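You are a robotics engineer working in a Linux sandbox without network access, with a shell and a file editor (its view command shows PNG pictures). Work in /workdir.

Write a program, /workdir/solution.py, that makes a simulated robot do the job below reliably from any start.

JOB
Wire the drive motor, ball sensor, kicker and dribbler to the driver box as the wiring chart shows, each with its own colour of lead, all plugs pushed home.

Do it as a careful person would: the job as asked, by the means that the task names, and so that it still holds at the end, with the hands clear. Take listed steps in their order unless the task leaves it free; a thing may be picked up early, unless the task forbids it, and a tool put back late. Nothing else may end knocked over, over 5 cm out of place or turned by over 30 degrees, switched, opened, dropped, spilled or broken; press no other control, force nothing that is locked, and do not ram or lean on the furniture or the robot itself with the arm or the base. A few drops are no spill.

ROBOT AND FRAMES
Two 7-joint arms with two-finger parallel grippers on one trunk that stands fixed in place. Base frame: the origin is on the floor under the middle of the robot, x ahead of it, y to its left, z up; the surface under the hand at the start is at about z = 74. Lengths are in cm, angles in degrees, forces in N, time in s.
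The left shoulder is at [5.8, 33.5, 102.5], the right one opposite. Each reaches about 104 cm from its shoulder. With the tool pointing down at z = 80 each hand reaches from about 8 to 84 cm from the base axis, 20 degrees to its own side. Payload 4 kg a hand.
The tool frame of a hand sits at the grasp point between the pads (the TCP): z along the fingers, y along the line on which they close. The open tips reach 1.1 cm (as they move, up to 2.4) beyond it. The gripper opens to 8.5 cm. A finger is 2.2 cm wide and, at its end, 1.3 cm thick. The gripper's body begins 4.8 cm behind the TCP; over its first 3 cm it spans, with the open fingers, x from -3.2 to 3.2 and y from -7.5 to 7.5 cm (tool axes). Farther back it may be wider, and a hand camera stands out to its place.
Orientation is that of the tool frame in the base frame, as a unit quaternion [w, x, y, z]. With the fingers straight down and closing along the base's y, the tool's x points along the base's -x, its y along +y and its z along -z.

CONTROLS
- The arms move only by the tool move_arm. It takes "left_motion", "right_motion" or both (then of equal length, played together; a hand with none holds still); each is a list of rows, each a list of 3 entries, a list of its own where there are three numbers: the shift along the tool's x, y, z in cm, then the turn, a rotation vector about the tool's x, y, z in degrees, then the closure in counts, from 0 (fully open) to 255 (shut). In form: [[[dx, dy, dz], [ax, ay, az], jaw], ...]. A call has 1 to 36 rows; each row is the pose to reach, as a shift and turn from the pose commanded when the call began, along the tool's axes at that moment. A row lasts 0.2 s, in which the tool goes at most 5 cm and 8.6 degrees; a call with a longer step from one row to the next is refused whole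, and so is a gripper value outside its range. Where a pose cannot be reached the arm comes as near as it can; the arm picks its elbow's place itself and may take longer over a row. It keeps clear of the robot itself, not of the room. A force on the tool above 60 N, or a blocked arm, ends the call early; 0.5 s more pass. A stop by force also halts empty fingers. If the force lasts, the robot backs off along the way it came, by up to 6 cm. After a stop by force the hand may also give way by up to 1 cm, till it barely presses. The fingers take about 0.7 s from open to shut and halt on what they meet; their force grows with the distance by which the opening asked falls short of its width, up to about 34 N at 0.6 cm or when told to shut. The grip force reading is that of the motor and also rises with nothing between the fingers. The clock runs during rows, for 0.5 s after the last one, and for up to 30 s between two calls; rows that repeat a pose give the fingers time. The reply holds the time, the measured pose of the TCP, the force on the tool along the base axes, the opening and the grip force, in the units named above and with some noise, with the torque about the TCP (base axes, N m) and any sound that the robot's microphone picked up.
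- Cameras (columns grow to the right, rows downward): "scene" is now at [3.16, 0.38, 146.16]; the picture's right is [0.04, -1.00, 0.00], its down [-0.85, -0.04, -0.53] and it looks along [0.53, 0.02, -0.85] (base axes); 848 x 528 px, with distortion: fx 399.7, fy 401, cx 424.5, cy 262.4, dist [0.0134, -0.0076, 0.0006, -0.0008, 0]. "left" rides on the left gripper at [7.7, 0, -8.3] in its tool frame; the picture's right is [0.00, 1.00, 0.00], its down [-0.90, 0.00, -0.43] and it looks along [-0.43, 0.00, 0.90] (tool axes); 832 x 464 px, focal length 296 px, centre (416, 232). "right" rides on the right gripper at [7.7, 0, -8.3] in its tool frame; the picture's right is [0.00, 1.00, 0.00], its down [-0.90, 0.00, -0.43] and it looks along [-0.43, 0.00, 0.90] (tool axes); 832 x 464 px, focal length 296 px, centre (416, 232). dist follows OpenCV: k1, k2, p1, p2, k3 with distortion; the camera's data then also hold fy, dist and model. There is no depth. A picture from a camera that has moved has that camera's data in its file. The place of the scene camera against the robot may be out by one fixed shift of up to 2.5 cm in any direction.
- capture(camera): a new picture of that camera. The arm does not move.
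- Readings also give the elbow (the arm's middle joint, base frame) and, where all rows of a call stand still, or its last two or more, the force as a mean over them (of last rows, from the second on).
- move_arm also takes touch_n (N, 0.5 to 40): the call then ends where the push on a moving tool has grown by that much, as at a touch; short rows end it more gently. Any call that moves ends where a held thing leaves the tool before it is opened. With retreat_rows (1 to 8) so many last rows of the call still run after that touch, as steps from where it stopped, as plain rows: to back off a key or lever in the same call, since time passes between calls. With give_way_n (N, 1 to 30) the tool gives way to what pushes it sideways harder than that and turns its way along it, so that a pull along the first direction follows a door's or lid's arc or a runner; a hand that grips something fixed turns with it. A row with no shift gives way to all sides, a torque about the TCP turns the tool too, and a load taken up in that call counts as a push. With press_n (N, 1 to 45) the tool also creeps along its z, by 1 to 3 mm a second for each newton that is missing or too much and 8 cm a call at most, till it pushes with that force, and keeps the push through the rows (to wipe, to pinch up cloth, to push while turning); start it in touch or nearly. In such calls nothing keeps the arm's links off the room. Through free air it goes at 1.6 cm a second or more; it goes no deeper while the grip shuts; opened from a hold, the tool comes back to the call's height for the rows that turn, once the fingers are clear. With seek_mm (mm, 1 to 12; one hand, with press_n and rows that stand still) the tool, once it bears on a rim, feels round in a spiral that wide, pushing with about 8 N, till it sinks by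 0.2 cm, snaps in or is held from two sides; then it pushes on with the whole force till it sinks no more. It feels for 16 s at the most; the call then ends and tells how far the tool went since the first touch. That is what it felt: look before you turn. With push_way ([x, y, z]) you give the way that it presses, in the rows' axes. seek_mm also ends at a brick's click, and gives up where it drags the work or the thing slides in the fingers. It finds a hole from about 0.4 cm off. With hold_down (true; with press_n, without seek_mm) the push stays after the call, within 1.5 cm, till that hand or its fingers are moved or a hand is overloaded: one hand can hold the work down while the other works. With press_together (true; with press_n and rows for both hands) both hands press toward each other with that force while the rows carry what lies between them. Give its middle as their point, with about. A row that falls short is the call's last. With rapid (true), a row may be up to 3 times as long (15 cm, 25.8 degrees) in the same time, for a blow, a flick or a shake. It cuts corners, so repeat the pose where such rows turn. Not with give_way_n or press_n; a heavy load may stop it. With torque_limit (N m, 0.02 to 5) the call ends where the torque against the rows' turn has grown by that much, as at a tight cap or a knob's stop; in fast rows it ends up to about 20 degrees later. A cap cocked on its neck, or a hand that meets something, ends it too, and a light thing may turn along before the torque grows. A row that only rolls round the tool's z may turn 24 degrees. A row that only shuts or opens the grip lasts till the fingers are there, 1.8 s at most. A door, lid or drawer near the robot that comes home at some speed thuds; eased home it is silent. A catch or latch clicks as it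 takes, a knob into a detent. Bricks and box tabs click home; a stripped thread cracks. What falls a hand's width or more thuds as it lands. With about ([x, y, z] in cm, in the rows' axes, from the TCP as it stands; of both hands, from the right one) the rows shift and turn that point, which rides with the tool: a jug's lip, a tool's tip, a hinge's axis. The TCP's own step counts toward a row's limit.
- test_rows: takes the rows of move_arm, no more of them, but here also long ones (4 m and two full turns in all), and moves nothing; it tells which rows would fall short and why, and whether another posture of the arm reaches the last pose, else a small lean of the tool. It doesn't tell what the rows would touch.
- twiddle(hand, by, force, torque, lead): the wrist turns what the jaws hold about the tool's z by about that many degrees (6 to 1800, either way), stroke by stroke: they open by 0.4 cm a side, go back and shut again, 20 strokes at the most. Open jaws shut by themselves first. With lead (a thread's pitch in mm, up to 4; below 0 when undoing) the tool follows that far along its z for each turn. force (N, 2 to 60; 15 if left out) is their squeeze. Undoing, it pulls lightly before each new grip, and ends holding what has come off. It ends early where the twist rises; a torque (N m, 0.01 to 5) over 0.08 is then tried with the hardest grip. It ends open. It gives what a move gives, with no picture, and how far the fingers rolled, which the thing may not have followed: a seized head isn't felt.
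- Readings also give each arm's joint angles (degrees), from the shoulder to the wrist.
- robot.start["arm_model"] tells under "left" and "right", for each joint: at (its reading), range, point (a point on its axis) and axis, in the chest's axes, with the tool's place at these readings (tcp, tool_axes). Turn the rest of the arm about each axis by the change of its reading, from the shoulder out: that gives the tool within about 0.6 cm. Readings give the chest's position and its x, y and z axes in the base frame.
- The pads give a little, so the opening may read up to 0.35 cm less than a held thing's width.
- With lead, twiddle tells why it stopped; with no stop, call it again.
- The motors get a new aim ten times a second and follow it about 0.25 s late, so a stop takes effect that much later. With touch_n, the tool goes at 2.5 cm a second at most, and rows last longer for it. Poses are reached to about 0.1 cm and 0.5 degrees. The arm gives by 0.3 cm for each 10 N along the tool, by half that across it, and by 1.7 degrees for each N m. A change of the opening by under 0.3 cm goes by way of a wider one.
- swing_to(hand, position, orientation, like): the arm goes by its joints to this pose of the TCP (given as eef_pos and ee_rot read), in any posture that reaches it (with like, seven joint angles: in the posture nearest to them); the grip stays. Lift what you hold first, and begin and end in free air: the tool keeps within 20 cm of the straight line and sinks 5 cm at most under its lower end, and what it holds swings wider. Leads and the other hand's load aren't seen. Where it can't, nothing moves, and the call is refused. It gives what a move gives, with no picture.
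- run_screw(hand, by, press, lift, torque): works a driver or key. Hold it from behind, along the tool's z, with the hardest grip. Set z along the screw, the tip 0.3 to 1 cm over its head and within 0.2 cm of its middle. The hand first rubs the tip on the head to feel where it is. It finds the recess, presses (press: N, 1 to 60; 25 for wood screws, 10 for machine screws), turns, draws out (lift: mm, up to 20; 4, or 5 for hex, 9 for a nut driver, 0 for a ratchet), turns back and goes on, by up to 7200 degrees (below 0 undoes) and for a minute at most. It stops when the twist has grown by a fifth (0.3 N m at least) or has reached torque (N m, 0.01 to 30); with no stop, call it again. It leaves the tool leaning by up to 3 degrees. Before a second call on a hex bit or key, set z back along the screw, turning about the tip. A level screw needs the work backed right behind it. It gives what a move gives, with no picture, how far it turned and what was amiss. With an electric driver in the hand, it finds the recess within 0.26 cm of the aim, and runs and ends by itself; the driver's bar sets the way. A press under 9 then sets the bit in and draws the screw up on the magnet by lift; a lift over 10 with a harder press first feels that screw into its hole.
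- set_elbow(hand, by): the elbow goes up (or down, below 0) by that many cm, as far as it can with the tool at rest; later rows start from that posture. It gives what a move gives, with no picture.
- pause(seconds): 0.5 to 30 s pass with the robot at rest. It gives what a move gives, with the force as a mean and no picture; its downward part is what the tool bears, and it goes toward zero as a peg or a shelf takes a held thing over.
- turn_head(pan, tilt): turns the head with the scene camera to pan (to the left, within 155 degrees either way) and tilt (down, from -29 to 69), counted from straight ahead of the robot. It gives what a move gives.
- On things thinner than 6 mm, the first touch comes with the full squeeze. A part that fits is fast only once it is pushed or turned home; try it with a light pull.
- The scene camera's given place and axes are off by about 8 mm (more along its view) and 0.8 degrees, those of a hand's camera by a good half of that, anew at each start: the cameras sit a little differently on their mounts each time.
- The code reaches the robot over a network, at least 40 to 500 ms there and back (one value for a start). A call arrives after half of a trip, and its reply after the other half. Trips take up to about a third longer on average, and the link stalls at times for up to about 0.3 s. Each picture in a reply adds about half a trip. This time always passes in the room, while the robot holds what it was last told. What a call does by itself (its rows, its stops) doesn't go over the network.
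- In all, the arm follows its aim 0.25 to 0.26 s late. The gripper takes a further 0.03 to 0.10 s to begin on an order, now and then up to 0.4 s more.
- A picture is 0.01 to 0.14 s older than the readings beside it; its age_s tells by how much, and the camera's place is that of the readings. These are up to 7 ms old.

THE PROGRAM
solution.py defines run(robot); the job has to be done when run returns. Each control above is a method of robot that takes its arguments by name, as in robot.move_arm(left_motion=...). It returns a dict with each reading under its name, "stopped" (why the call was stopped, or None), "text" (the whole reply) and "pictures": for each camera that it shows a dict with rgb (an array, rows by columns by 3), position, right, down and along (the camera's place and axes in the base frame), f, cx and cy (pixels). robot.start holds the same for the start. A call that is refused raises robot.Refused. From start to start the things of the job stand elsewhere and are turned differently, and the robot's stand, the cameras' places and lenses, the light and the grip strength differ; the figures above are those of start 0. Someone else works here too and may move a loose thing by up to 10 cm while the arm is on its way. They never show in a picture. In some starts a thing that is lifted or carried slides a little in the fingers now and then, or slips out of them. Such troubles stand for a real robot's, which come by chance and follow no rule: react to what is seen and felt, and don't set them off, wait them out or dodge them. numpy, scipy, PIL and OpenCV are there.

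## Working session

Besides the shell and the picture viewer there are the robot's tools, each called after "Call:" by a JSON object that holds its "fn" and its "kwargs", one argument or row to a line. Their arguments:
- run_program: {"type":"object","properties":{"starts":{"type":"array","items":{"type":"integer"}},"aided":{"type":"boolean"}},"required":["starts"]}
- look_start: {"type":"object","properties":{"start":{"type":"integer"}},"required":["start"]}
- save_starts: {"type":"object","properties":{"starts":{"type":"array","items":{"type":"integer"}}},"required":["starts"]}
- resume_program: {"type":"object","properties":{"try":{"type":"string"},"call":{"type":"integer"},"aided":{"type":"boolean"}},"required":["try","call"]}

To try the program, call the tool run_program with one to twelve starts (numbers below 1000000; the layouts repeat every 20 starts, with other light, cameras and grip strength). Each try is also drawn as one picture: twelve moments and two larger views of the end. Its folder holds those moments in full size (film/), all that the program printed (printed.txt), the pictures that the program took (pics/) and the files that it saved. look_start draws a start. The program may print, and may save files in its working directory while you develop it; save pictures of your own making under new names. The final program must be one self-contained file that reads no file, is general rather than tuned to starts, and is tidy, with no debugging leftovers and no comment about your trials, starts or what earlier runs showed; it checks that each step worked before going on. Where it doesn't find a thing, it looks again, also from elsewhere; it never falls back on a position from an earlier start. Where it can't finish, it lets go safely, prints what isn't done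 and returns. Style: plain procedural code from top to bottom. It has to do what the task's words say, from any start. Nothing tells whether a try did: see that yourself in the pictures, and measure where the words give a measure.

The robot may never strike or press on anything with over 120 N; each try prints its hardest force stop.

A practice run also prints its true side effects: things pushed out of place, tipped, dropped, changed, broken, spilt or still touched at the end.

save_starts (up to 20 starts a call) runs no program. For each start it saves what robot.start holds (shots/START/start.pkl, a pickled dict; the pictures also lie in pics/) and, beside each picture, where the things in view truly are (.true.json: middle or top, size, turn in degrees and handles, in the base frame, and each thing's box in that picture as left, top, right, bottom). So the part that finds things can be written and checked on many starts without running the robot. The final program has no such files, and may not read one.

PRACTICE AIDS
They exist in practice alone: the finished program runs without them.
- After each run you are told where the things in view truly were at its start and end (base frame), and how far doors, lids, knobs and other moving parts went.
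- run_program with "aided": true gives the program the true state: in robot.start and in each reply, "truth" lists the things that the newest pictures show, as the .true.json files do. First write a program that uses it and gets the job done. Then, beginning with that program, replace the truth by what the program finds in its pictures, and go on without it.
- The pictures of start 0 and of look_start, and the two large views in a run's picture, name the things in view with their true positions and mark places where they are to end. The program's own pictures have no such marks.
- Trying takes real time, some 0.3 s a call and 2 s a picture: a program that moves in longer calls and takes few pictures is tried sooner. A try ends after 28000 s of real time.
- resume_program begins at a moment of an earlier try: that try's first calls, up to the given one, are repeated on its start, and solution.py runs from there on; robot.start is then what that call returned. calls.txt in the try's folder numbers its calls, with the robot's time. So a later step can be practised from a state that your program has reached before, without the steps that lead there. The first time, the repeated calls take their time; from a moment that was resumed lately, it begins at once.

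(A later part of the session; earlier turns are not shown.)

```bash
cd /workdir; cat dev/p1_head.py dev/p2_see.py
```

```text
"""Wire the test rig's four devices to its driver box as the wiring chart shows.

Lengths are in cm, angles in degrees. Once the rig is found, places are given in its frame: the
origin lies on the table under the middle of the row of sockets, x points into the sockets, y to
the left and z up. A plug's frame sits in the middle of its body, with x towards its pin.
"""
from collections import Counter
from functools import lru_cache
from itertools import permutations, product
from types import SimpleNamespace

import cv2
import numpy as np
from scipy import ndimage
from scipy.optimize import least_squares
from scipy.spatial import ConvexHull, KDTree
from scipy.spatial.transform import Rotation

X, Y, Z = np.eye(3)

# The robot.
TABLE_Z = 74.0
SHOULDER = np.array([5.8, 33.5, 102.5])
UPPER_ARM, FOREARM, WRIST_TO_TCP = 42.1, 31.5, 31.0
JOINT_LIMITS = np.array([175, 126, 175, 145, 175, 117, 175])
ELBOW_OUT = 55.0                  # how far the elbow is kept swung outwards from the top
CAMERA_IN_TOOL = np.array([7.9, 0.0, -9.3])
TIP = 2.37                        # how far the nearly shut fingers reach beyond the TCP
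GIVE = 0.045                      # how far the hand gives for each newton
FINGER_ROW = 255                  # the fingers show only below this row of a hand's picture
FULL_GAP = 8.53
PARK = (40, 50, 110)
FLIPPING_PLACES = ((38, 32, 110), (34, 44, 110), (42, 24, 112), PARK)

# The table's edges, the rig, and the blocks (lowest x, least and greatest |y|, top) it fills.
TABLE_FRONT, TABLE_SIDE = -32.0, 59.0
SOCKETS = np.array([[0.0, y, 4.25] for y in (30.0, 17.0, 5.4, 1.8, -1.8, -5.4, -17.0, -30.0)])
DEVICES, PORTS = (0, 1, 6, 7), (2, 3, 4, 5)
SOCKET_RADIUS = 0.75
RIG_BLOCKS = ((-0.7, 0, 35.8, 1.05), (0.0, 0, 34.5, 7.0), (1.4, 12, 34.5, 10.5),
              (2.2, 12, 34.5, 13.0), (4.4, 0, 12, 9.0), (8.0, 0, 45, 27.0))

# The leads: hue, least saturation and length of the pin for each colour.
HUE = {'red': 2.0, 'yellow': 46.0, 'blue': 221.0, 'green': 135.0}
LEAST_SATURATION = {'red': 0.33, 'yellow': 0.35, 'blue': 0.33, 'green': 0.25}
PIN = {'red': 1.0, 'yellow': 1.4, 'blue': 1.0, 'green': 1.0}
PLUG_HALF = np.array([1.4, 0.7, 0.7])
PLUG_WIDTH = 2 * PLUG_HALF[1]
PLUG_ROUNDING = 0.33
RELIEF_END = -2.4
CABLE_RADIUS = 0.19
CLEARLY_SEEN = 0.5                # the share of a plug's outline that has to show
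LEAD_LENGTH = 47.5                # from the middle of one plug to that of the other
LINKS = 20                        # of the chain that stands for a lead when its moves are foreseen
CABLE_FRICTION, PLUG_FRICTION = 0.0007, 0.013       # against the cable's bending stiffness

# The handling.
EASY_REACH = (26.0, 66.0)         # from a shoulder to what its hand takes from the table
LOOP_MARGIN = 3.5                 # how far loose plugs are kept from where a lead will hang
HOVER = 9.0                       # how far over a grip the hand takes its last look
CABLE_GAP, RELEASE_GAP = 1.6, 2.4
CARRY_HEIGHT, DRAG_HEIGHT = 8.5, 2.0
TUG = 5.5                         # the most that a lead is pulled with; more could unplug it
HOME_WITHIN = 0.16
MOST_STEPS = 40
STANDOFF = 0.6                    # between pin and socket before the push
NOSE_UP = {'red': 0.0, 'yellow': 2.5, 'blue': 0.0, 'green': 0.0}    # a thin pin dips when pushed


class Unfinished(Exception):
    """The job cannot be carried on."""


# ---------------------------------------------------------------- geometry

def turned(order, angles):
    return Rotation.from_euler(order, angles, degrees=True).as_matrix()


def unit(vector):
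    return vector / np.linalg.norm(vector)


def wrapped(angle):
    return (angle + 180.0) % 360.0 - 180.0


def heading(yaw):
    return np.array([np.cos(np.radians(yaw)), np.sin(np.radians(yaw)), 0.0])


def yaw_of(direction):
    return float(np.degrees(np.arctan2(direction[1], direction[0])))


def run_lengths(path):
    return np.r_[0, np.cumsum(np.linalg.norm(np.diff(path, axis=0), axis=1))]


def excess(values):
    return np.maximum(values, 0)


def off_table(places):
    """How far these places lie beyond the table's edge; below zero on the table."""
    return np.maximum(TABLE_FRONT - places[..., 0], np.abs(places[..., 1]) - TABLE_SIDE)


def tool_axes(angles):
    """Fingers down, the camera behind them as seen along yaw; lean tips the fingers forward."""
    yaw, lean, roll = angles
    return turned('ZXY', [yaw, roll, 180.0 - lean])


def tool_angles(axes):
    yaw, roll, pitch = Rotation.from_matrix(axes @ turned('Y', 180)).as_euler('ZXY', degrees=True)
    return np.array([yaw, -pitch, roll])


def ball(radius, count=60):
    height = np.linspace(-1, 1, count)
    angle = np.arange(count) * np.pi * (3 - np.sqrt(5))
    width = np.sqrt(1 - height ** 2)
    return radius * np.c_[height, width * np.cos(angle), width * np.sin(angle)]


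def ring(x, radius, count=16):
    angle = np.arange(count) * 2 * np.pi / count
    return np.c_[np.full(count, x), radius * np.cos(angle), radius * np.sin(angle)]


@lru_cache
def plug_parts(colour):
    """Points on the convex parts of a plug: body, strain relief, start of the cable and pin."""
    corners = np.array(list(product((-1, 1), repeat=3))) * (PLUG_HALF - PLUG_ROUNDING)
    return ((corners[:, None] + ball(PLUG_ROUNDING, 120)).reshape(-1, 3),
            np.r_[ring(-PLUG_HALF[0], 0.42), ring(RELIEF_END, 0.28)],
            np.r_[ring(RELIEF_END, CABLE_RADIUS), ring(RELIEF_END - 1, CABLE_RADIUS)],
            np.r_[ring(PLUG_HALF[0], 0.28), ring(PLUG_HALF[0] + PIN[colour], 0.2)])


def new_plug(colour, centre, axes):
    return SimpleNamespace(colour=colour, centre=centre, axes=axes, quality=0.0)


def seated_plug(colour, socket):
    return new_plug(colour, SOCKETS[socket] - PLUG_HALF[0] * X, np.eye(3))


def on_plug(plug, points):
    return plug.centre + points @ plug.axes.T


# ---------------------------------------------------------------- moving

def new_hand(name, side, start):
    return SimpleNamespace(name=name, side=side, jaw=0, yaw=0.0, parked=False,
                           flipped=start[f'{name}_joint angles'][5] < 0, origin=TABLE_Z * Z,
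                           frame=np.eye(3), mount=np.zeros(6), camera_offset=np.zeros(3))


def to_rig(hand, point):
    return (np.asarray(point, float) - hand.origin) @ hand.frame


def to_base(hand, point):
    return hand.origin + hand.frame @ point


def reading(job, hand, name):
    return job.now[f'{hand.name}_{name}']


def tool_pose(job, hand):
    w, x, y, z = reading(job, hand, 'ee_rot')
    axes = Rotation.from_quat([x, y, z, w]).as_matrix()
    return to_rig(hand, reading(job, hand, 'eef_pos')), hand.frame.T @ axes


def current_angles(job, hand):
    angles = tool_angles(tool_pose(job, hand)[1])
    angles[0] = hand.yaw + wrapped(angles[0] - hand.yaw)
    return angles


def felt(job, hand):
    return job.now.get(f'{hand.name}_mean force', reading(job, hand, 'force')) @ hand.frame


def send_rows(job, hand, rows, **options):
    """Play these rows; False if they are not played out, or a feeling move ends under strain."""
    try:
        job.now = job.robot.move_arm(**{f'{hand.name}_motion': rows}, **options)
    except job.robot.Refused as reason:
        print(f'a move of the {hand.name} hand was refused: {reason}')
        return False
    strained = 'touch_n' in options and np.linalg.norm(felt(job, hand)) > TUG
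    return not (job.now['stopped'] or strained)


def move(job, hand, stops, step=3.0, turn=7.0, settle=0, **options):
    """Go straight from stop to stop, each a place and its angles; False if cut short."""
    place, angles = tool_pose(job, hand)[0], current_angles(job, hand)
    path = []
    for goal, goal_angles in stops:
        shift, change = np.asarray(goal) - place, np.asarray(goal_angles) - angles
        count = int(np.ceil(max(np.linalg.norm(shift) / step, np.linalg.norm(change) / turn, 1)))
        path += [(place + shift * k / count, angles + change * k / count)
                 for k in range(1, count + 1)]
        place, angles = path[-1]
    path += path[-1:] * settle
    while path:
        start, axes = tool_pose(job, hand)
        start_yaw, rows = current_angles(job, hand)[0], []
        while path and len(rows) < 36 and abs(path[0][1][0] - start_yaw) < 150:
            place, angles = path.pop(0)
            rotation = Rotation.from_matrix(axes.T @ tool_axes(angles)).as_rotvec(degrees=True)
            rows.append([((place - start) @ axes).tolist(), rotation.tolist(), hand.jaw])
        hand.yaw = (start_yaw + angles[0]) / 2
        if not send_rows(job, hand, rows, **options):
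            return False
        if np.linalg.norm(tool_pose(job, hand)[0] - place) > 1.5:
            return False
    return True


def shift_by(job, hand, shift, **options):
    goal = tool_pose(job, hand)[0] + shift
    return move(job, hand, [(goal, current_angles(job, hand))], **options)


def line_up(job, hand, place, angles, **options):
    """Go to a pose and take out most of what is left of the error; False if cut short."""
    goal, goal_angles = place, angles
    for _ in range(3):
        if not move(job, hand, [(goal, goal_angles)], step=1.0, settle=1, **options):
            return False
        now, now_angles = tool_pose(job, hand)[0], current_angles(job, hand)
        if np.linalg.norm(now - place) < 0.1 and np.abs(now_angles - angles).max() < 0.6:
            break
        goal, goal_angles = (now + place) / 2, (now_angles + angles) / 2
    return True


def jaw_for(gap):
    return int(round(255 * (1 - gap / FULL_GAP)))


def set_gap(job, hand, gap):
    hand.jaw = jaw_for(gap)
    send_rows(job, hand, [[[0, 0, 0], [0, 0, 0], hand.jaw]] * 3)
    return reading(job, hand, 'finger_gap')


def elbow_circle(hand, place, axes):
    """From the shoulder, mirrored to the left arm: the wrist, and the elbow by its swing."""
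    wrist = to_base(hand, place - WRIST_TO_TCP * axes[:, 2]) * [1, hand.side, 1] - SHOULDER
    reach, line = np.linalg.norm(wrist), unit(wrist)
    along = min((reach ** 2 + UPPER_ARM ** 2 - FOREARM ** 2) / (2 * reach), UPPER_ARM - 0.01)
    top = unit(Z - line * line[2]) * np.sqrt(UPPER_ARM ** 2 - along ** 2)
    return wrist, along * line, np.array([top, np.cross(top, line)])


def posture(hand, place, angles, flipped):
    """The joint angles that give this pose with the elbow out and the wrist flipped or not."""
    wrist, middle, spokes = elbow_circle(hand, place, tool_axes(angles))
    elbow = middle + heading(ELBOW_OUT)[:2] @ spokes
    upper, fore = unit(elbow), unit(wrist - elbow)
    hinge = unit(np.cross(upper, fore))
    mirror = np.diag([1, hand.side, 1])
    tool = mirror @ hand.frame @ tool_axes(angles) @ mirror @ turned('Z', 180)
    frames = [np.c_[np.cross(hinge, upper), hinge, upper],
              np.c_[np.cross(hinge, fore), hinge, fore].T @ tool]
    first, last = Rotation.from_matrix(frames).as_euler('ZYZ', degrees=True)
    if flipped:
        last = wrapped(last * [1, -1, 1] + [180, 0, 180])
    return np.r_[first * [-1, 1, 1], np.degrees(np.arccos(upper @ fore)), last]


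def joint_room(hand, poses, flipped):
    """The least distance of any joint from its end along these poses."""
    joints = np.unwrap([posture(hand, *pose, flipped) for pose in poses], period=360, axis=0)
    return min((JOINT_LIMITS - np.abs(joints)).min(), joints[:, 3].min() - 27)


def ease_elbow(job, hand):
    _, middle, spokes = elbow_circle(hand, *tool_pose(job, hand))
    elbow = reading(job, hand, 'elbow') * np.array([1, hand.side, 1]) - SHOULDER - middle
    swing = yaw_of(spokes @ elbow)
    if swing > 3 and abs(swing - ELBOW_OUT) > 14:
        by = (heading(ELBOW_OUT)[:2] @ spokes - elbow)[2]
        try:
            job.now = job.robot.set_elbow(hand=hand.name, by=float(by))
        except job.robot.Refused:
            print(f'the {hand.name} elbow stays where it is')


def travel(job, hand, place, angles, **options):
    """A long straight move, made in stages so that the elbow stays out."""
    start, start_angles = tool_pose(job, hand)[0], current_angles(job, hand)
    shift, change = np.asarray(place) - start, np.asarray(angles) - start_angles
    count = int(np.ceil(max(np.linalg.norm(shift) / 24, np.linalg.norm(change) / 100, 0.1)))
    for stage in np.arange(1, count + 1) / count:
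        stop = start + stage * shift, start_angles + stage * change
        if not move(job, hand, [stop], **options):
            return False
        ease_elbow(job, hand)
    return True


def rise(job, hand, height):
    """Bring the hand straight up, and out from over the rig."""
    place, angles = tool_pose(job, hand)[0], current_angles(job, hand)
    if place[2] < height - 1:
        above = np.array([place[0], place[1], height])
        upright = (angles[0], 0, 0)
        move(job, hand, [(above, angles), ([min(above[0], -8), above[1], height], upright)])


def set_wrist(job, hand, flipped, places):
    """Swing the arm, out at its side, into the posture with the wrist flipped or not."""
    for place in places:
        place = to_rig(hand, np.array(place) * [1, hand.side, 1])
        travel(job, hand, place, (0, 0, 0), step=4.0)
        for state in dict.fromkeys((hand.flipped, flipped)):
            try:
                job.now = job.robot.swing_to(
                    hand=hand.name, position=to_base(hand, place).tolist(),
                    orientation=[0.0, 0.0, 1.0, 0.0],
                    like=posture(hand, place, (0, 0, 0), state).tolist())
            except job.robot.Refused:
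                continue
        hand.yaw, hand.flipped = 0.0, reading(job, hand, 'joint angles')[5] < 0
        if hand.flipped == flipped:
            return


def park(job, hand):
    if not hand.parked:
        rise(job, hand, 24)
        hand.jaw = 0
        set_wrist(job, hand, hand.flipped, [PARK])
        hand.parked = True


def take_over(job, hand, flipped=None):
    """Make this hand the working one, with the other out of the way."""
    for other in job.hands:
        if other is not hand:
            park(job, other)
    if flipped is not None and flipped != hand.flipped:
        rise(job, hand, 24)
        set_wrist(job, hand, flipped, FLIPPING_PLACES)
    hand.parked = False

# ---------------------------------------------------------------- pictures

def look(job, hand):
    view = make_view(hand, job.robot.capture(camera=hand.name)['pictures'][hand.name])
    tcp, axes = tool_pose(job, hand)
    view.from_tcp, view.tool_axes = view.picture['position'] - to_base(hand, tcp), hand.frame @ axes
    return view


def make_view(hand, picture):
    rgb = picture['rgb'].astype(np.float32)
    pixels = rgb[::4, ::4].reshape(-1, 3)
    level = pixels.mean(1)
    grey = (level > np.median(level)) & (np.ptp(pixels, axis=1) < 0.3 * level)
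    if grey.sum() > 100:
        rgb /= np.median(pixels[grey] / level[grey, None], axis=0)
    view = SimpleNamespace(picture=picture, rgb=rgb, grey=rgb.mean(2), f=picture['f'],
                           middle=np.array([picture['cx'], picture['cy']]) - 0.5)
    view.place, view.axes = camera_pose(hand, picture)
    hue = cv2.cvtColor(rgb, cv2.COLOR_RGB2HSV)[..., 0]
    saturation = np.ptp(rgb, axis=2) / (rgb.max(2) + 10)
    crest = 0.75 * ndimage.maximum_filter(saturation, 7)                # blur pales a thin cable
    view.masks = {colour: (np.abs(wrapped(hue - HUE[colour])) < 18)
                  & (saturation > np.clip(crest, least / 2, least))
                  for colour, least in LEAST_SATURATION.items()}
    wood_hue = np.where(rig_side(view), 45.3 - 10 * saturation, 36)     # the rig's board is brown
    view.masks['yellow'] &= hue > wood_hue
    view.leads = np.any(list(view.masks.values()), axis=0)
    view.dark = (view.grey < 0.45 * np.percentile(view.grey, 75)) & ~view.leads
    view.tints = {colour: rgb @ np.cos(np.radians(HUE[colour] - np.float32([0, 120, 240])))
                  for colour in HUE}
    return view


def camera_pose(hand, picture):
    """Place and axes of a hand's camera, put right by what is known of its mount."""
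    axes = np.array([picture['right'], picture['down'], picture['along']], float).T
    place = picture['position'] - hand.camera_offset + axes @ hand.mount[:3]
    return to_rig(hand, place), hand.frame.T @ axes @ turned('XYZ', hand.mount[3:])


def rig_side(view):
    """The pixels that look past the front edge of the rig's board."""
    rows, columns = np.indices(view.grey.shape) - view.middle[::-1, None, None]
    right, down, along = [view.place[2], 0, -1.5 - view.place[0]] @ view.axes
    return right * columns + down * rows + along * view.f > 0


def project(view, points):
    local = (points - view.place) @ view.axes
    return view.middle + view.f * local[..., :2] / np.maximum(local[..., 2:], 0.1)


def in_picture(view, pixels, margin=0):
    limit = np.array(view.grey.shape[::-1]) - 1 - margin
    return np.all((pixels >= margin) & (pixels <= limit), axis=-1)


def sample(image, pixels):
    return ndimage.map_coordinates(image, [pixels[..., 1], pixels[..., 0]], float, order=1)


def plane_points(middle, across, down, half_width, half_height, pitch):
    u = np.arange(-round(half_width / pitch), round(half_width / pitch) + 1) * pitch
    v = np.arange(-round(half_height / pitch), round(half_height / pitch) + 1) * pitch
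    return middle + u[None, :, None] * across + v[:, None, None] * down


# ---------------------------------------------------------------- finding the rig

def find_socket(view, guess, across, reach):
    """The pixel of the middle of the socket's dark disc near this place, or None."""
    grid = plane_points(guess, across, Z, reach + 1.1, reach + 1.1, 0.05)
    radius = np.linalg.norm(plane_points(np.zeros(3), X, Y, 1.1, 1.1, 0.05), axis=2)
    disc = np.where(radius > SOCKET_RADIUS, 1.0, 0.3 * (np.abs(radius - 0.3) < 0.08))
    patch = sample(view.grey, project(view, grid))
    match = cv2.matchTemplate(patch.astype(np.float32), disc.astype(np.float32),
                              cv2.TM_CCOEFF_NORMED)
    _, likeness, _, (column, row) = cv2.minMaxLoc(match)
    middle = grid[row + len(disc) // 2, column + len(disc) // 2]
    if likeness < 0.75 or not in_picture(view, project(view, middle), 15):
        return None
    spokes = ring(0, 1, 48)[:, 1:]
    terms = np.c_[spokes, np.ones(len(spokes))]
    rays = (spokes @ [across, Z])[:, None] * np.linspace(0.5, 1.0, 26)[:, None]
    for _ in range(3):
        shade = sample(view.grey, project(view, middle + rays))
        dark, light = np.median(shade[:, :4]), np.median(shade[:, -3:])
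        if light - dark < 8:
            return None
        rim = 1.01 - 0.02 * np.clip((shade - dark) / (light - dark), 0, 1).sum(1)
        circle = np.linalg.lstsq(terms, rim, rcond=None)[0]
        middle = middle + circle[:2] @ [across, Z]
    is_round = np.std(rim - terms @ circle) < 0.04 and abs(circle[2] - SOCKET_RADIUS) < 0.1
    return project(view, middle) if is_round else None


def find_sockets(view, reach, origin=np.zeros(3), yaw=0.0):
    """Each socket that shows within reach of its expected place, with its pixel."""
    pixels = [find_socket(view, origin + turned('Z', yaw) @ socket, heading(yaw + 90), reach)
              for socket in SOCKETS]
    return [(socket, pixel) for socket, pixel in zip(SOCKETS, pixels) if pixel is not None]


def find_rig(view):
    """Origin and yaw, in the view's frame, at which the row of sockets shows, or None."""
    shade = np.log(view.grey + 10)
    spots = np.clip(ndimage.gaussian_filter(shade, 6) - ndimage.gaussian_filter(shade, 2), 0, 0.25)
    places = plane_points(np.array([58.0, 0, SOCKETS[0, 2]]), Y, X, 25, 18, 0.3)
    guesses = []
    for yaw in np.arange(-25, 25.1, 0.6):
        score = sum(sample(spots, project(view, places + offset))
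                    for offset in SOCKETS[:, 1:2] * heading(yaw + 90))
        for _ in range(2):
            row, column = np.unravel_index(score.argmax(), score.shape)
            guesses.append((score[row, column], yaw, places[row, column] * [1, 1, 0]))
            score[max(row - 4, 0):row + 5, max(column - 4, 0):column + 5] = 0
    for _, yaw, origin in sorted(guesses, key=lambda guess: -guess[0])[:20]:
        view.sockets = find_sockets(view, 1.4, origin, yaw)
        if len(view.sockets) >= 6:
            return origin, yaw
    return None


def fit_mount(hand, views):
    """Fit the camera's mount and the rig's frame to the sockets seen; gives the miss in pixels."""
    def misses(values):
        hand.mount, hand.origin, hand.frame = values[:6], values[6:9], turned('Z', values[9])
        for view in views:
            view.place, view.axes = camera_pose(hand, view.picture)
        return np.concatenate([project(view, socket) - pixel
                               for view in views for socket, pixel in view.sockets]
                              + [0.2 * values[:6], [0.3 * (values[8] - TABLE_Z)]])

    start = np.r_[hand.mount, hand.origin, yaw_of(hand.frame[:, 0])]
    fitted = least_squares(misses, start, loss='soft_l1', f_scale=0.3).x
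    return float(np.median(np.abs(misses(fitted))))


def calibrate(job, hand):
    """Find the rig, and show its sockets to a hand's camera from several sides; gives the views."""
    mirror = np.array([1, hand.side, 1])
    for far_place, far_lean in (([37, 6, 28], 28), ([32, 12, 32], 24), ([41, -2, 26], 32)):
        take_over(job, hand, flipped=True)
        rise(job, hand, 24)
        hand.origin, hand.frame, hand.mount = TABLE_Z * Z, np.eye(3), np.zeros(6)
        travel(job, hand, far_place * mirror, (0, far_lean, 0), settle=1)
        views = [look(job, hand)]
        found = find_rig(views[0])
        if not found:
            continue
        hand.origin, hand.frame = to_base(hand, found[0]), turned('Z', found[1])
        if fit_mount(hand, views) > 0.5:
            continue
        for place, yaw, lean in (([-14, 12, 22], -18, 18), ([-9, 20, 14], 15, 18),
                                 ([-9, 14, 16], 0, 0), ([-10, 8, 12], -38, 18),
                                 ([-10, 8, 12], 38, 18), ([-9, 2, 11], 0, 33)):
            travel(job, hand, place * mirror, (yaw * hand.side, lean, 0), settle=1)
            views.append(look(job, hand))
            views[-1].sockets = find_sockets(views[-1], 1.2)
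            fit_mount(hand, views)
        for view in views:
            view.sockets = find_sockets(view, 0.3)
        if min(len(view.sockets) for view in views) >= 3:
            terms = np.vstack([np.c_[np.eye(3), view.tool_axes] for view in views])
            seen = np.concatenate([view.from_tcp for view in views])
            hand.camera_offset = np.linalg.lstsq(terms, seen, rcond=None)[0][:3]
            miss = fit_mount(hand, views)
            print(f'{hand.name} camera set on the sockets to {miss:.2f} px')
            note('mount', hand.mount, hand.origin, yaw_of(hand.frame[:, 0]), hand.camera_offset, [len(v.sockets) for v in views])
            if miss < 0.25:
                return views
    raise Unfinished(f'the {hand.name} camera does not show the sockets well enough')


# ---------------------------------------------------------------- reading the chart

def inked_span(ink, axis):
    profile = ndimage.uniform_filter1d(ink.max(axis), 3)
    return np.flatnonzero(profile > 0.45 * profile.max())


def lettering(ink, last_letter=False):
    """A line of print cut out tightly and brought to one size, ready to be compared."""
    ink = np.clip(ink - np.percentile(ink, 30), 0, None)
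    columns = inked_span(ink, 0)
    if len(columns) < 3:
        return np.zeros(64 * 16)
    if last_letter:
        columns = columns[np.diff(columns).argmax() + 1:]
    cut = ink[:, columns[0]:columns[-1] + 1]
    rows = inked_span(cut, 1)
    cut = cut[rows[0]:rows[-1] + 1]
    cut = ndimage.gaussian_filter(cv2.resize(cut, (64, 16), interpolation=cv2.INTER_AREA), 0.8)
    cut = cut.ravel() - cut.mean()
    return cut / (np.linalg.norm(cut) + 1e-9)


def socket_label(views, socket):
    """What is printed over a socket, from the view that shows it largest."""
    half_width, height, half_height = (1.0, 1.7, 0.8) if socket in PORTS else (4.0, 1.5, 0.6)
    grid = plane_points(SOCKETS[socket] + height * Z, -Y, -Z, half_width, half_height, 0.04)

    def size(view):
        corners = project(view, grid[[0, 0, -1, -1], [0, -1, -1, 0]])
        clear = in_picture(view, corners).all() and corners[:, 1].max() < FINGER_ROW + 10
        return clear * cv2.contourArea(corners.astype(np.float32))

    view = max(views, key=size)
    return lettering(-sample(view.grey, project(view, grid)))


def chart_field(view, fields, pixel, port):
    """The white print in the chart's dark field at this pixel, or None."""
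    number = fields[int(pixel[1]), int(pixel[0])] if in_picture(view, pixel) else 0
    if not number:
        return None
    hull = cv2.convexHull(np.argwhere(fields == number)[:, ::-1].astype(np.int32))[:, 0]
    slant = hull @ np.array([[1, -1, -1, 1], [2, 2, -2, -2]])       # the picture is upside down
    corners = hull[slant.argmax(0)].astype(np.float32)
    area = cv2.contourArea(corners)
    if area < 300 or area < 0.85 * cv2.contourArea(hull) or hull[:, 1].max() > FINGER_ROW + 25:
        return None
    warp = cv2.getPerspectiveTransform(corners, np.float32([[0, 0], [240, 0], [240, 64], [0, 64]]))
    return lettering(cv2.warpPerspective(view.grey, warp, (240, 64))[8:-8, 7:-7], port)


def chart_rows(view):
    """For each colour of line on the chart, the print at its left and at its right end."""
    rows = {}
    for colour in HUE:
        blobs, _ = ndimage.label(view.masks[colour])
        for number, box in enumerate(ndimage.find_objects(blobs), 1):
            if box[1].stop - box[1].start < 40 or colour in rows:
                continue
            pixels = np.argwhere(blobs == number)[:, ::-1].astype(float)
            middle = pixels.mean(0)
            along = np.linalg.svd(pixels - middle, full_matrices=False)[2][0]
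            along *= np.sign(along[0])
            run = (pixels - middle) @ along
            paper = np.percentile(sample(view.grey, pixels + [0, 0.12 * np.ptp(run)]), 80)
            fields, _ = ndimage.label(ndimage.binary_opening(ndimage.binary_fill_holes(
                (view.grey < 0.5 * paper) & ~view.leads), np.ones((5, 5))))
            name = chart_field(view, fields, middle + along * (run.max() + 6), False)
            port = chart_field(view, fields, middle + along * (run.min() - 6), True)
            if name is not None and port is not None:
                rows[colour] = name, port
    return rows


def best_match(likeness):
    """Which label each print is, or None unless one way to pair them is clearly the best."""
    orders = np.array(list(permutations(range(len(likeness)))))
    scores = likeness[np.arange(len(likeness)), orders].sum(1)
    second, best = np.sort(scores)[-2:]
    note('likeness', likeness, best - second)
    return orders[scores.argmax()] if best - second > 0.3 and best > 0.5 * len(likeness) else None


def read_chart(job, views):
    """The sockets of each colour's lead, left one first, by the words on chart and boxes."""
    labels = np.array([socket_label(views, socket) for socket in range(len(SOCKETS))])
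    prints = {colour: [] for colour in HUE}
    for hand in sorted(job.hands, key=lambda hand: hand.parked):
        take_over(job, hand)
        rise(job, hand, 26)
        for place, lean in (([-3, 0, 28], 52), ([-1, -2, 31], 46), ([-4, 3, 25], 58)):
            travel(job, hand, np.array(place) * [1, hand.side, 1], (0, lean, 0), settle=1)
            for colour, row in chart_rows(look(job, hand)).items():
                prints[colour].append(row)
            if not all(prints.values()):
                continue
            likeness = np.array([np.mean(rows, axis=0) for rows in prints.values()]) @ labels.T
            devices, ports = best_match(likeness[:, 0, DEVICES]), best_match(likeness[:, 1, PORTS])
            if devices is not None and ports is not None:
                break
        travel(job, hand, [-16, 0, 28], (0, 10, 0))
        if all(prints.values()) and devices is not None and ports is not None:
            return {colour: sorted((DEVICES[device], PORTS[port]))
                    for colour, device, port in zip(prints, devices, ports)}
    raise Unfinished('the wiring chart could not be read')
```

```bash
cd /workdir; cat dev/p3_plugs.py dev/p5_main.py
```

```text
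# ---------------------------------------------------------------- measuring a plug

def outside(hull, pixels):
    return (pixels @ hull.equations[:, :2].T + hull.equations[:, 2]).max(1)


def outline(view, plug):
    """Points of the plug, in its frame, that make up its coloured outline, with their normals."""
    parts = plug_parts(plug.colour)
    hulls = [ConvexHull(project(view, on_plug(plug, part))) for part in parts]
    points, normals = [], []
    for part, hull, count in zip(parts, hulls, (56, 24)):
        corners = np.r_[hull.vertices, hull.vertices[0]]
        sides = np.diff(hull.points[corners], axis=0)
        run = run_lengths(hull.points[corners])
        along = np.linspace(0, run[-1], count, endpoint=False)
        rim = np.array([np.interp(along, run, values) for values in part[corners].T]).T
        side = sides[np.searchsorted(run, along, 'right') - 1]
        pixels = project(view, on_plug(plug, rim))
        free = np.all([outside(other, pixels) > 1 for other in hulls if other is not hull], axis=0)
        points.append(rim[free])
        normals.append((side[:, ::-1] * [1, -1] / np.linalg.norm(side, axis=1)[:, None])[free])
    return np.vstack(points), np.vstack(normals)


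def find_edges(view, colour, pixels, normals, reach):
    """Where the colour ends along each normal, and whether it does so within reach."""
    steps = np.arange(-reach - 1.5, reach + 1.6, 0.5)
    inside = sample(view.masks[colour], pixels[:, None] + steps[:, None] * normals[:, None])
    best = (np.cumsum(inside - 0.5, axis=1) - 0.1 * np.abs(steps)).argmax(1)
    edges = pixels + steps[best, None] * normals
    steps_across = np.arange(-2.0, 2.6, 0.5)
    tint = sample(view.tints[colour], edges[:, None] + steps_across[:, None] * normals[:, None])
    inner, outer = tint[:, :2].mean(1), tint[:, -1]
    share = np.clip((tint - outer[:, None]) / np.maximum(inner - outer, 1)[:, None], 0, 1)
    edges += (0.5 * share.sum(1) - 1.95)[:, None] * normals
    covered = sample(view.leads & ~view.masks[colour], edges + 2.5 * normals) > 0.5
    return edges, (best > 1) & (best < len(steps) - 3) & ~covered & in_picture(view, edges, 3)


def fit_plug(views, guess, doubt, reaches):
    """Move a plug from a guess till its outline lies on its colour's edges in all views.

    doubt is how far the guess may be out, along and about the plug's axes; reaches are the
    lengths within which edges are sought, round by round.
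    """
    def placed(values):
        return new_plug(guess.colour, on_plug(guess, values[:3]),
                        guess.axes @ turned('XYZ', values[3:6]))

    def misses(values):
        plug = placed(values)
        return np.concatenate([((project(view, on_plug(plug, points)) - edges) * normals).sum(1)
                               for view, points, normals, edges in seen]) + values[6]

    def costs(values):
        return np.r_[weights * misses(values), values / np.r_[doubt, 0.4]]

    values = np.zeros(7)
    for reach in reaches:
        plug, seen, count = placed(values), [], 0
        for view in views:
            points, normals = outline(view, plug)
            scale = view.f / np.linalg.norm(plug.centre - view.place)
            pixels = project(view, on_plug(plug, points))
            edges, found = find_edges(view, plug.colour, pixels, normals, reach * scale)
            seen.append((view, points[found], normals[found], edges[found]))
            count += np.sum(found | (sample(~view.dark, pixels - 2 * normals) > 0.5))
        for _ in range(2):
            weights = 0.7 / np.hypot(1, misses(values) / max(0.3 * reach * scale, 0.7))
            values = least_squares(costs, values, method='lm', max_nfev=30).x
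    plug = placed(values)
    plug.quality = (np.abs(misses(values)) < max(0.07 * scale, 0.7)).sum() / max(count, 40)
    return plug


def seated(views, colour, socket):
    """The plug that stands in this socket, fully or not, or None."""
    plug = fit_plug(views, seated_plug(colour, socket), (0.6, 0.05, 0.03, 12, 1.5, 1.5),
                    (0.9, 0.4, 0.2, 0.12))
    off_line = np.linalg.norm((plug.centre - SOCKETS[socket])[1:])
    return plug if plug.quality > 0.4 and off_line < 0.25 and plug.centre[0] > -2.7 else None


def stands_out(plug):
    return -PLUG_HALF[0] - plug.centre[0]


# ---------------------------------------------------------------- mapping the leads

def mark_leads(view):
    """For each colour, the pixels along its middle and how deep every pixel lies inside it."""
    view.spines, view.depths = {}, {}
    for colour, mask in view.masks.items():
        blobs, _ = ndimage.label(mask, np.ones((3, 3)))
        mask = mask & (np.bincount(blobs.ravel()) > 10)[blobs]
        inner, outer = (cv2.distanceTransform(side.astype(np.uint8), cv2.DIST_L2, 0)
                        for side in (mask, ~mask))
        depth = ndimage.gaussian_filter(np.where(mask, inner, 1 - np.minimum(outer, 50)), 0.8)
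        bend = ndimage.laplace(depth)
        near = mask & (bend < -0.3)
        steps = -np.array(np.gradient(depth))[::-1, near].T / bend[near, None]
        view.spines[colour] = (np.argwhere(near)[:, ::-1] + steps)[np.abs(steps).max(1) < 0.6]
        view.depths[colour] = np.where(view.leads | view.dark, np.maximum(depth, 0.3), depth)
    return view


def depth_inside(view, colour, points):
    """How far inside this colour the points show; next to nothing where they are hidden."""
    distance = (points - view.place) @ view.axes[:, 2]
    return sample(view.depths[colour], project(view, points)) * distance / view.f


def balls_at(view, colour, pixels, heights):
    """Centre and radius of what shows at these pixels, were it at these heights."""
    rays = (np.c_[(pixels - view.middle) / view.f, np.ones(len(pixels))] @ view.axes.T)[:, None]
    centres = view.place + rays * (heights[..., None] - view.place[2]) / rays[..., 2:].clip(-9, -0.2)
    return np.dstack([centres, depth_inside(view, colour, centres)])


def lead_balls(views, colour, plugs):
    """For each view, balls strung along a lead, each at the height that suits the others best.

    What shows within the outline of these plugs is left out.
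    """
    heights = np.r_[CABLE_RADIUS, np.arange(0.3, 9.0, 0.08)]
    strings = []
    for view in views:
        pixels = view.spines[colour]
        for plug, part in product(plugs, plug_parts(colour)[:2]):
            pixels = pixels[outside(ConvexHull(project(view, on_plug(plug, part))), pixels) > 1]
        balls = balls_at(view, colour, pixels, heights)
        misses = sum(np.clip(balls[..., 3] + 0.1 - depth_inside(other, colour, balls[..., :3]), 0, 0.8)
                     for other in views if other is not view)
        balls = balls[np.arange(len(balls)), (misses + 0.012 * heights).argmin(1)]
        strings.append(balls[balls[:, 0] < 0.3])
    return strings


def within(plug, points, half):
    return np.all(np.abs((points[..., :3] - plug.centre) @ plug.axes) < half, axis=-1)


def likeliest_plug(views, colour, centres, known):
    """The plug, at one of these centres and pointing any way, that the views bear out best."""
    solid = [(x, y, 0) for x in (-1, -0.5, 0, 0.5, 1) for y in (-0.35, 0.35)]
    solid += [(x, 0, 0) for x in (-1.7, -2.0, -2.3, -2.6, -3.0)]
    around = [(x, side * y, 0) for side in (-1, 1) for x, y in
              ((-2.1, 0.8), (-1, 1.1), (0, 1.1), (1, 1.1), (1.8, 0.4), (2.1, 0.05))]
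    turns = turned('Z', np.arange(0, 360, 15)[:, None])
    points = centres[:, None, None] + np.array(solid + around) @ turns.transpose(0, 2, 1)
    filled = np.clip([depth_inside(view, colour, points) / 0.15 for view in views], -1, 1)
    for plug in known:
        filled[:, within(plug, points, (2.2, 0.8, 2.0))] = -1
    scores = (filled[..., :len(solid)].mean((0, 3)) - 0.6 * filled[..., len(solid):].min(0).mean(2))
    place, turn = np.unravel_index(scores.argmax(), scores.shape)
    return fit_plug(views, new_plug(colour, centres[place], turns[turn]), (0.5, 0.5, 0.4, 10, 10, 12),
                    (0.6, 0.35, 0.2, 0.15))


def loose_plugs(views, colour, known):
    """The plugs of a lead, sought where it is thick, other than those known already."""
    balls = np.vstack(lead_balls(views, colour, known))
    steps = 0.5 * np.array(list(product((-1, 0, 1), (-1, 0, 1), [0])))
    centres = (balls[balls[:, 3] > 0.45, None, :3] + steps).reshape(-1, 3)
    centres[:, 2] = np.maximum(centres[:, 2], PLUG_HALF[2])
    centres = np.unique(np.round(centres / 0.35), axis=0) * 0.35
    plugs = list(known)
    while len(plugs) < 2:
        for plug in plugs:
            centres = centres[~within(plug, centres, (2.5, 1.1, 1.3))]
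        if not len(centres):
            break
        plugs.append(likeliest_plug(views, colour, centres, plugs))
    return plugs[len(known):]


def plug_balls(plug):
    corner = PLUG_HALF - PLUG_ROUNDING
    centres = list(product(np.linspace(-corner[0], corner[0], 6), *np.outer(corner[1:], (-1, 1))))
    centres += [(x, 0, 0) for x in (-2.0, -1.6, 1.6, PLUG_HALF[0] + PIN[plug.colour] - 0.3)]
    return np.c_[on_plug(plug, np.array(centres)), np.full(len(centres), PLUG_ROUNDING)]


def cable_balls(views, colour, plugs):
    """Balls along a cable. One that no second view bears out takes the height of one nearby."""
    strings = lead_balls(views, colour, [plug for plug in plugs if plug.quality > CLEARLY_SEEN])
    trees = [KDTree(string[:, :3]) for string in strings]
    agreed = [sum(tree.query(string[:, :3])[0] < 0.3 for tree in trees) > 1 for string in strings]
    balls = [np.vstack([string[sure] for string, sure in zip(strings, agreed)])]
    for view, string, sure in zip(views, strings, agreed):
        pixels = project(view, string[~sure, :3])
        nearest = KDTree(project(view, balls[0][:, :3])).query(pixels, distance_upper_bound=15)[1]
        heights = np.r_[balls[0][:, 2], CABLE_RADIUS][nearest, None]
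        balls.append(balls_at(view, colour, pixels, heights)[:, 0])
    balls = np.vstack(balls)
    balls[balls[:, 3] < 0.4, 3] = CABLE_RADIUS
    balls[balls[:, 2] < 0.45, 2] = CABLE_RADIUS
    return balls[balls[:, 0] < 0.3]


def cable_path(plug, balls):
    """Points along the cable, a good centimetre apart, from a plug's middle onwards."""
    path, way = [plug.centre, on_plug(plug, RELIEF_END * X)], -plug.axes[:, 0]
    while len(balls) and run_lengths(path)[-1] < LEAD_LENGTH - 4:
        offsets = balls[:, :3] - path[-1]
        distance = np.linalg.norm(offsets, axis=1) + 1e-9
        cost = distance + 5 * (1 - offsets @ way / distance) + 9 * (distance < 1)
        if cost.min() > 3.6:
            break
        close = np.linalg.norm(offsets - offsets[cost.argmin()], axis=1) < 0.5
        way = unit(offsets[close].mean(0))
        path.append(balls[close, :3].mean(0))


def trace_lead(plugs, balls):
    """A lead from end to end: points on it, how far along each lies, and an even chain of links.

    What hangs over the table's edge is thought of as lying straight on beyond it.
    """
    first, *others = sorted(plugs, key=lambda plug: -plug.quality)
    path = cable_path(first, balls)
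    at_edge = np.flatnonzero(off_table(path[2:]) > -1.2)
    if others and others[0].quality > 0.4:
        back = cable_path(others[0], balls)
    elif others and not len(at_edge):
        back = others[0].centre[None]
    else:
        path = path[:3 + min(at_edge, default=len(path))]
        outwards = max((-X, Y, -Y), key=lambda way: off_table(path[-1] + 9 * way))
        back = path[-1:] + outwards * (LEAD_LENGTH - run_lengths(path)[-1])
    near, far = run_lengths(path), LEAD_LENGTH - run_lengths(back)
    middle = np.clip(LEAD_LENGTH / 2, far[-1], near[-1])
    points = np.r_[path[near <= middle], back[far > middle + 0.3][::-1]]
    lengths = np.r_[near[near <= middle], far[far > middle + 0.3][::-1]]
    even = np.linspace(0, LEAD_LENGTH, LINKS + 1)
    chain = np.array([np.interp(even, lengths, values) for values in points.T]).T
    return SimpleNamespace(points=points, lengths=lengths, chain=chain * [1, 1, 0])


def map_table(views, wiring):
    """The plug in each socket, the loose plugs and the cables, as these views show them."""
    scene = SimpleNamespace(views=views, seats={}, loose=[], cables={}, leads={})
    for colour, sockets in wiring.items():
        seats = {socket: plug for socket in sockets if (plug := seated(views, colour, socket))}
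        loose = loose_plugs(views, colour, seats.values())
        plugs = [*seats.values(), *loose]
        scene.seats.update(seats)
        scene.loose += loose
        scene.cables[colour] = cable_balls(views, colour, plugs)
        if plugs:
            scene.leads[colour] = trace_lead(plugs, scene.cables[colour])
    return scene


def all_plugs(scene):
    return [*scene.seats.values(), *scene.loose]


def obstacles(scene, but_plug=None, but_cable=None):
    """The balls of all leads, but for one plug and for the cable of a colour along some points."""
    balls = [plug_balls(plug) for plug in all_plugs(scene)
             if plug is not but_plug and plug.quality > CLEARLY_SEEN]
    for colour, cable in scene.cables.items():
        if but_cable and colour == but_cable[0] and len(cable):
            cable = cable[distance_to_path(cable[:, :3], but_cable[1]) > 0.6]
        balls.append(cable)
    return np.vstack(balls)


def other_leads(scene, colour):
    """The balls of all leads but that of this colour."""
    return np.vstack([cable for other, cable in scene.cables.items() if other != colour]
                     + [plug_balls(plug) for plug in all_plugs(scene) if plug.colour != colour])


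def lies_on(views, upper, lower):
    """Whether one lead lies across another, so that it cuts that one's picture in pieces."""
    votes = 0
    for view in views:
        pieces, _ = ndimage.label(view.masks[lower], np.ones((3, 3)))
        lead = view.masks[lower] & (np.bincount(pieces.ravel()) > 10)[pieces]
        bridges = (cv2.dilate(view.masks[upper].astype(np.uint8), None)
                   & cv2.dilate(lead.astype(np.uint8), None, iterations=7))
        joined, _ = ndimage.label(lead | bridges, np.ones((3, 3)))
        votes += len(np.unique(joined[lead])) < len(np.unique(pieces[lead]))
    return votes > len(views) / 2


def runs_under(scene, plug):
    """Whether another lead hangs over this plug or over the first stretch of its cable."""
    path = cable_path(plug, scene.cables[plug.colour])[:15]
    path = np.linspace(path[:-1], path[1:], 5).reshape(-1, 3)
    balls = other_leads(scene, plug.colour)
    distance, nearest = KDTree(path[:, :2]).query(balls[:, :2])
    return np.sum((distance < 0.5) & (balls[:, 2] > path[nearest, 2] + 1.0)) > 4


def distance_to_path(points, path):
    fine = np.linspace(path[:-1], path[1:], 5).reshape(-1, 3) if len(path) > 1 else path
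    return KDTree(fine * [1, 1, 0.6]).query(points * [1, 1, 0.6])[0]


# ---------------------------------------------------------------- the job

def survey(job, hand):
    """Map the table from three sides."""
    take_over(job, hand)
    rise(job, hand, 18)
    hand.jaw, views = 0, []
    side = np.sign(tool_pose(job, hand)[0][1] + 0.01)
    ahead = next((x for x in range(-4, -16, -2)
                  if joint_room(hand, [(np.array([x, 0, 32]), (0, -15, 0))], hand.flipped) > 3), -16)
    for place, lean in (([-18, 15 * side, 33], 1), ([ahead, 0, 32], -15), ([-18, -15 * side, 33], 1)):
        travel(job, hand, place, (0, lean, 0), step=4.0, settle=1)
        views.append(mark_leads(look(job, hand)))
    scene = map_table(views, job.wiring)
    note('survey', job.now['time'], {s: round(float(stands_out(p)), 2) for s, p in sorted(scene.seats.items())}, *['\n      ' + desc(plug) for plug in scene.loose])
    return scene


def not_home(job, scene):
    """The sockets whose plug stands out. Once all are in, each is also held against the others."""
    gaps = {socket: stands_out(plug) for socket, plug in scene.seats.items()}
    limit = np.median(list(gaps.values())) + 0.05 if len(gaps) == len(SOCKETS) else HOME_WITHIN
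    return [socket for socket, gap in gaps.items()
            if gap > HOME_WITHIN or (gap > limit and socket not in job.pushed_again)]


def work_order(job, scene):
    """The colours: finished and begun leads first, then the rest from the rig's middle outwards."""
    def rank(colour):
        plugs = [plug for plug in scene.loose if plug.colour == colour]
        return (len(free_sockets(job, scene, colour)), np.abs(SOCKETS[job.wiring[colour], 1]).max(),
                sum(abs(to_base(job.hands[0], plug.centre)[1]) + 99 * hemmed_in(plug)
                    for plug in plugs))

    return sorted(job.wiring, key=rank)


def steps_with(job, step, grips):
    """For each arm and posture, this step with the best of these grips and what it then costs.

    A grip costs more near one that went wrong before, and with a change of arm or posture.
    """
    steps = []
    for hand, flipped in product(job.hands, (True, False)):
        grip = best_grip(hand, flipped, [changed(grip, cost=grip.cost + sum(
            2.5 + 0.7 * (failed.hand is hand) + 0.7 * (failed.socket == step.socket)
            for failed in job.setbacks if np.linalg.norm(grip.place - failed.grip.place) < 2.5))
            for grip in grips])
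        if grip:
            cost = step.cost + grip.cost + 0.3 * hand.parked + 0.8 * (flipped != hand.flipped)
            steps.append(changed(step, hand=hand, flipped=flipped, grip=grip, cost=cost))
    return steps


def plug_step(action, scene, plug, socket, cost):
    return SimpleNamespace(action=action, scene=scene, colour=plug.colour, plug=plug, socket=socket,
                           cost=cost)


def plugging_steps(job, scene, cost, plug):
    """The ways to plug this end in; dearer where they twist the lead or misplace its other end."""
    if plug.quality < CLEARLY_SEEN:
        return []
    grips, sockets, steps = plug_grips(scene, plug), free_sockets(job, scene, plug.colour), []
    cost += 2 * (1 - plug.quality) + 4 * runs_under(scene, plug)
    for socket in sockets:
        extra = 0.04 * np.linalg.norm(SOCKETS[socket] - plug.centre)
        for mate in loose_mates(scene, plug):
            mate_left, socket_left = (np.array([mate.centre, SOCKETS[socket]])
                                      - plug.centre) @ plug.axes[:, 1] > 0
            extra += (2 * (mate_left == (socket == sockets[0])) + 1.5 * (mate_left == socket_left)
                      + min(0.4 * trouble_for_mate(job, scene, plug, socket), 4))
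        steps += steps_with(job, plug_step(plug_in, scene, plug, socket, cost + extra),
                            bound_for(grips, socket))
    return steps


def dragging_steps(job, scene, cost, colour, earlier):
    """The ways to drag a lead so that its loose plugs come to lie better."""
    grips = cable_grips(scene, colour)
    pulls = {link: plan_pulls(job, scene, colour, link, earlier)
             for link in {grip.link for grip in grips}}
    grips = [changed(grip, end=grip.place + shift, turn=turn, cost=grip.cost + 0.7 * trouble, note_ends=chain)
             for grip in grips for shift, turn, trouble, chain in pulls[grip.link] if trouble < 99]
    step = SimpleNamespace(action=drag, scene=scene, colour=colour, socket=None,
                           cost=cost + 2 * job.drags[colour])
    return steps_with(job, step, list(filter(clear_of_rig, grips)))


def next_step(job, scene):
    """The thing to do that promises the least trouble, or None.

    A finished lead hangs over the table like a fence. So the leads are wired one at a time, and
    those whose plugs lie where an earlier one will hang are drawn aside first, from the top down.
    A lead that hangs over the table's edge comes before all else: one end is plugged in so that
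    it cannot fall, then the other is drawn up.
    """
    steps, choices, order = [], [], work_order(job, scene)
    for socket in not_home(job, scene):
        plug = scene.seats[socket]
        steps += steps_with(job, plug_step(push_again, scene, plug, socket, 6),
                            bound_for(plug_grips(scene, plug), socket))
    unfinished = [colour for colour in order
                  if free_sockets(job, scene, colour) and colour in scene.leads]
    stacked = [pair for pair in permutations(unfinished, 2) if lies_on(scene.views, *pair)]
    covered = [lower for upper, lower in stacked if (lower, upper) not in stacked]
    note('order', unfinished, stacked)
    for rank, colour in enumerate(unfinished):
        plugs = [plug for plug in scene.loose if plug.colour == colour]
        plugging, dragging = 12 + 12 * rank, 17 + 12 * rank
        if hangs_over_edge(scene, colour):
            plugging, dragging = -40, -25
        elif any((hemmed_in(plug) and len(plugs) > 1)
                 or inside_loops(job, unfinished[:rank], plug.centre, LOOP_MARGIN) for plug in plugs):
            dragging = rank + 15 * (colour in covered)
        choices += [(plugging, plugging_steps, plug) for plug in plugs]
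        choices.append((dragging, dragging_steps, colour, order[:order.index(colour)]))
    for cost, make_steps, *more in sorted(choices, key=lambda choice: choice[0]):
        if all(cost < step.cost for step in steps):
            steps += make_steps(job, scene, cost, *more)
    return min(steps, key=lambda step: step.cost, default=None)


def wire(job):
    """Look, take the best step and look again, till all plugs are home."""
    hand, idle = min(job.hands, key=lambda hand: hand.parked), 0
    for steps_left in range(MOST_STEPS, -1, -1):
        job.scene = survey(job, hand)
        if len(job.scene.seats) == len(SOCKETS) and not not_home(job, job.scene):
            return
        if not steps_left:
            raise Unfinished('too many attempts')
        step = next_step(job, job.scene)
        idle = 0 if step else idle + 1
        if idle > 3:
            raise Unfinished('nothing that is left can be seen and gripped')
        if step is None:
            hand = next(other for other in job.hands if other is not hand)
            continue
        hand = step.hand
        print(f'{step.action.__name__} {step.colour} with the {hand.name} hand', step.socket)
        note('step', step.flipped, step.cost, step.grip.place, step.grip.angles, step.grip.end, getattr(step.grip, 'turn', ''), step.grip.note_ends[[0, -1], :2] if step.action is drag else '')
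        take_over(job, hand, step.flipped)
        job.drags[step.colour] += step.action is drag
        if step.action is not push_again:
            job.pushed_again.clear()
        if not step.action(job, step):
            note('FAILED')
            job.setbacks.append(step)


def report_undone(job):
    if job.scene is None:
        print('No lead is plugged in.')
        return
    for colour, sockets in job.wiring.items():
        for socket in sockets:
            if socket not in job.scene.seats:
                print(f'Socket {socket + 1} from the left lacks its {colour} plug.')
            elif socket in not_home(job, job.scene):
                print(f'The {colour} plug in socket {socket + 1} from the left is not fully home.')


def run(robot):
    hands = [new_hand('left', 1, robot.start), new_hand('right', -1, robot.start)]
    job = SimpleNamespace(robot=robot, now=robot.start, hands=hands, scene=None, setbacks=[],
                          drags=Counter(), pushed_again=set())
    try:
        prepare(job)
        wire(job)
        print('All eight plugs are home.')
    except Unfinished as reason:
        print(f'Not done: {reason}.')
        report_undone(job)
    for hand in job.hands:
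        park(job, hand)


def prepare(job):
    views = [view for hand in job.hands for view in calibrate(job, hand)]
    job.wiring = read_chart(job, views)
    print(job.wiring)
```

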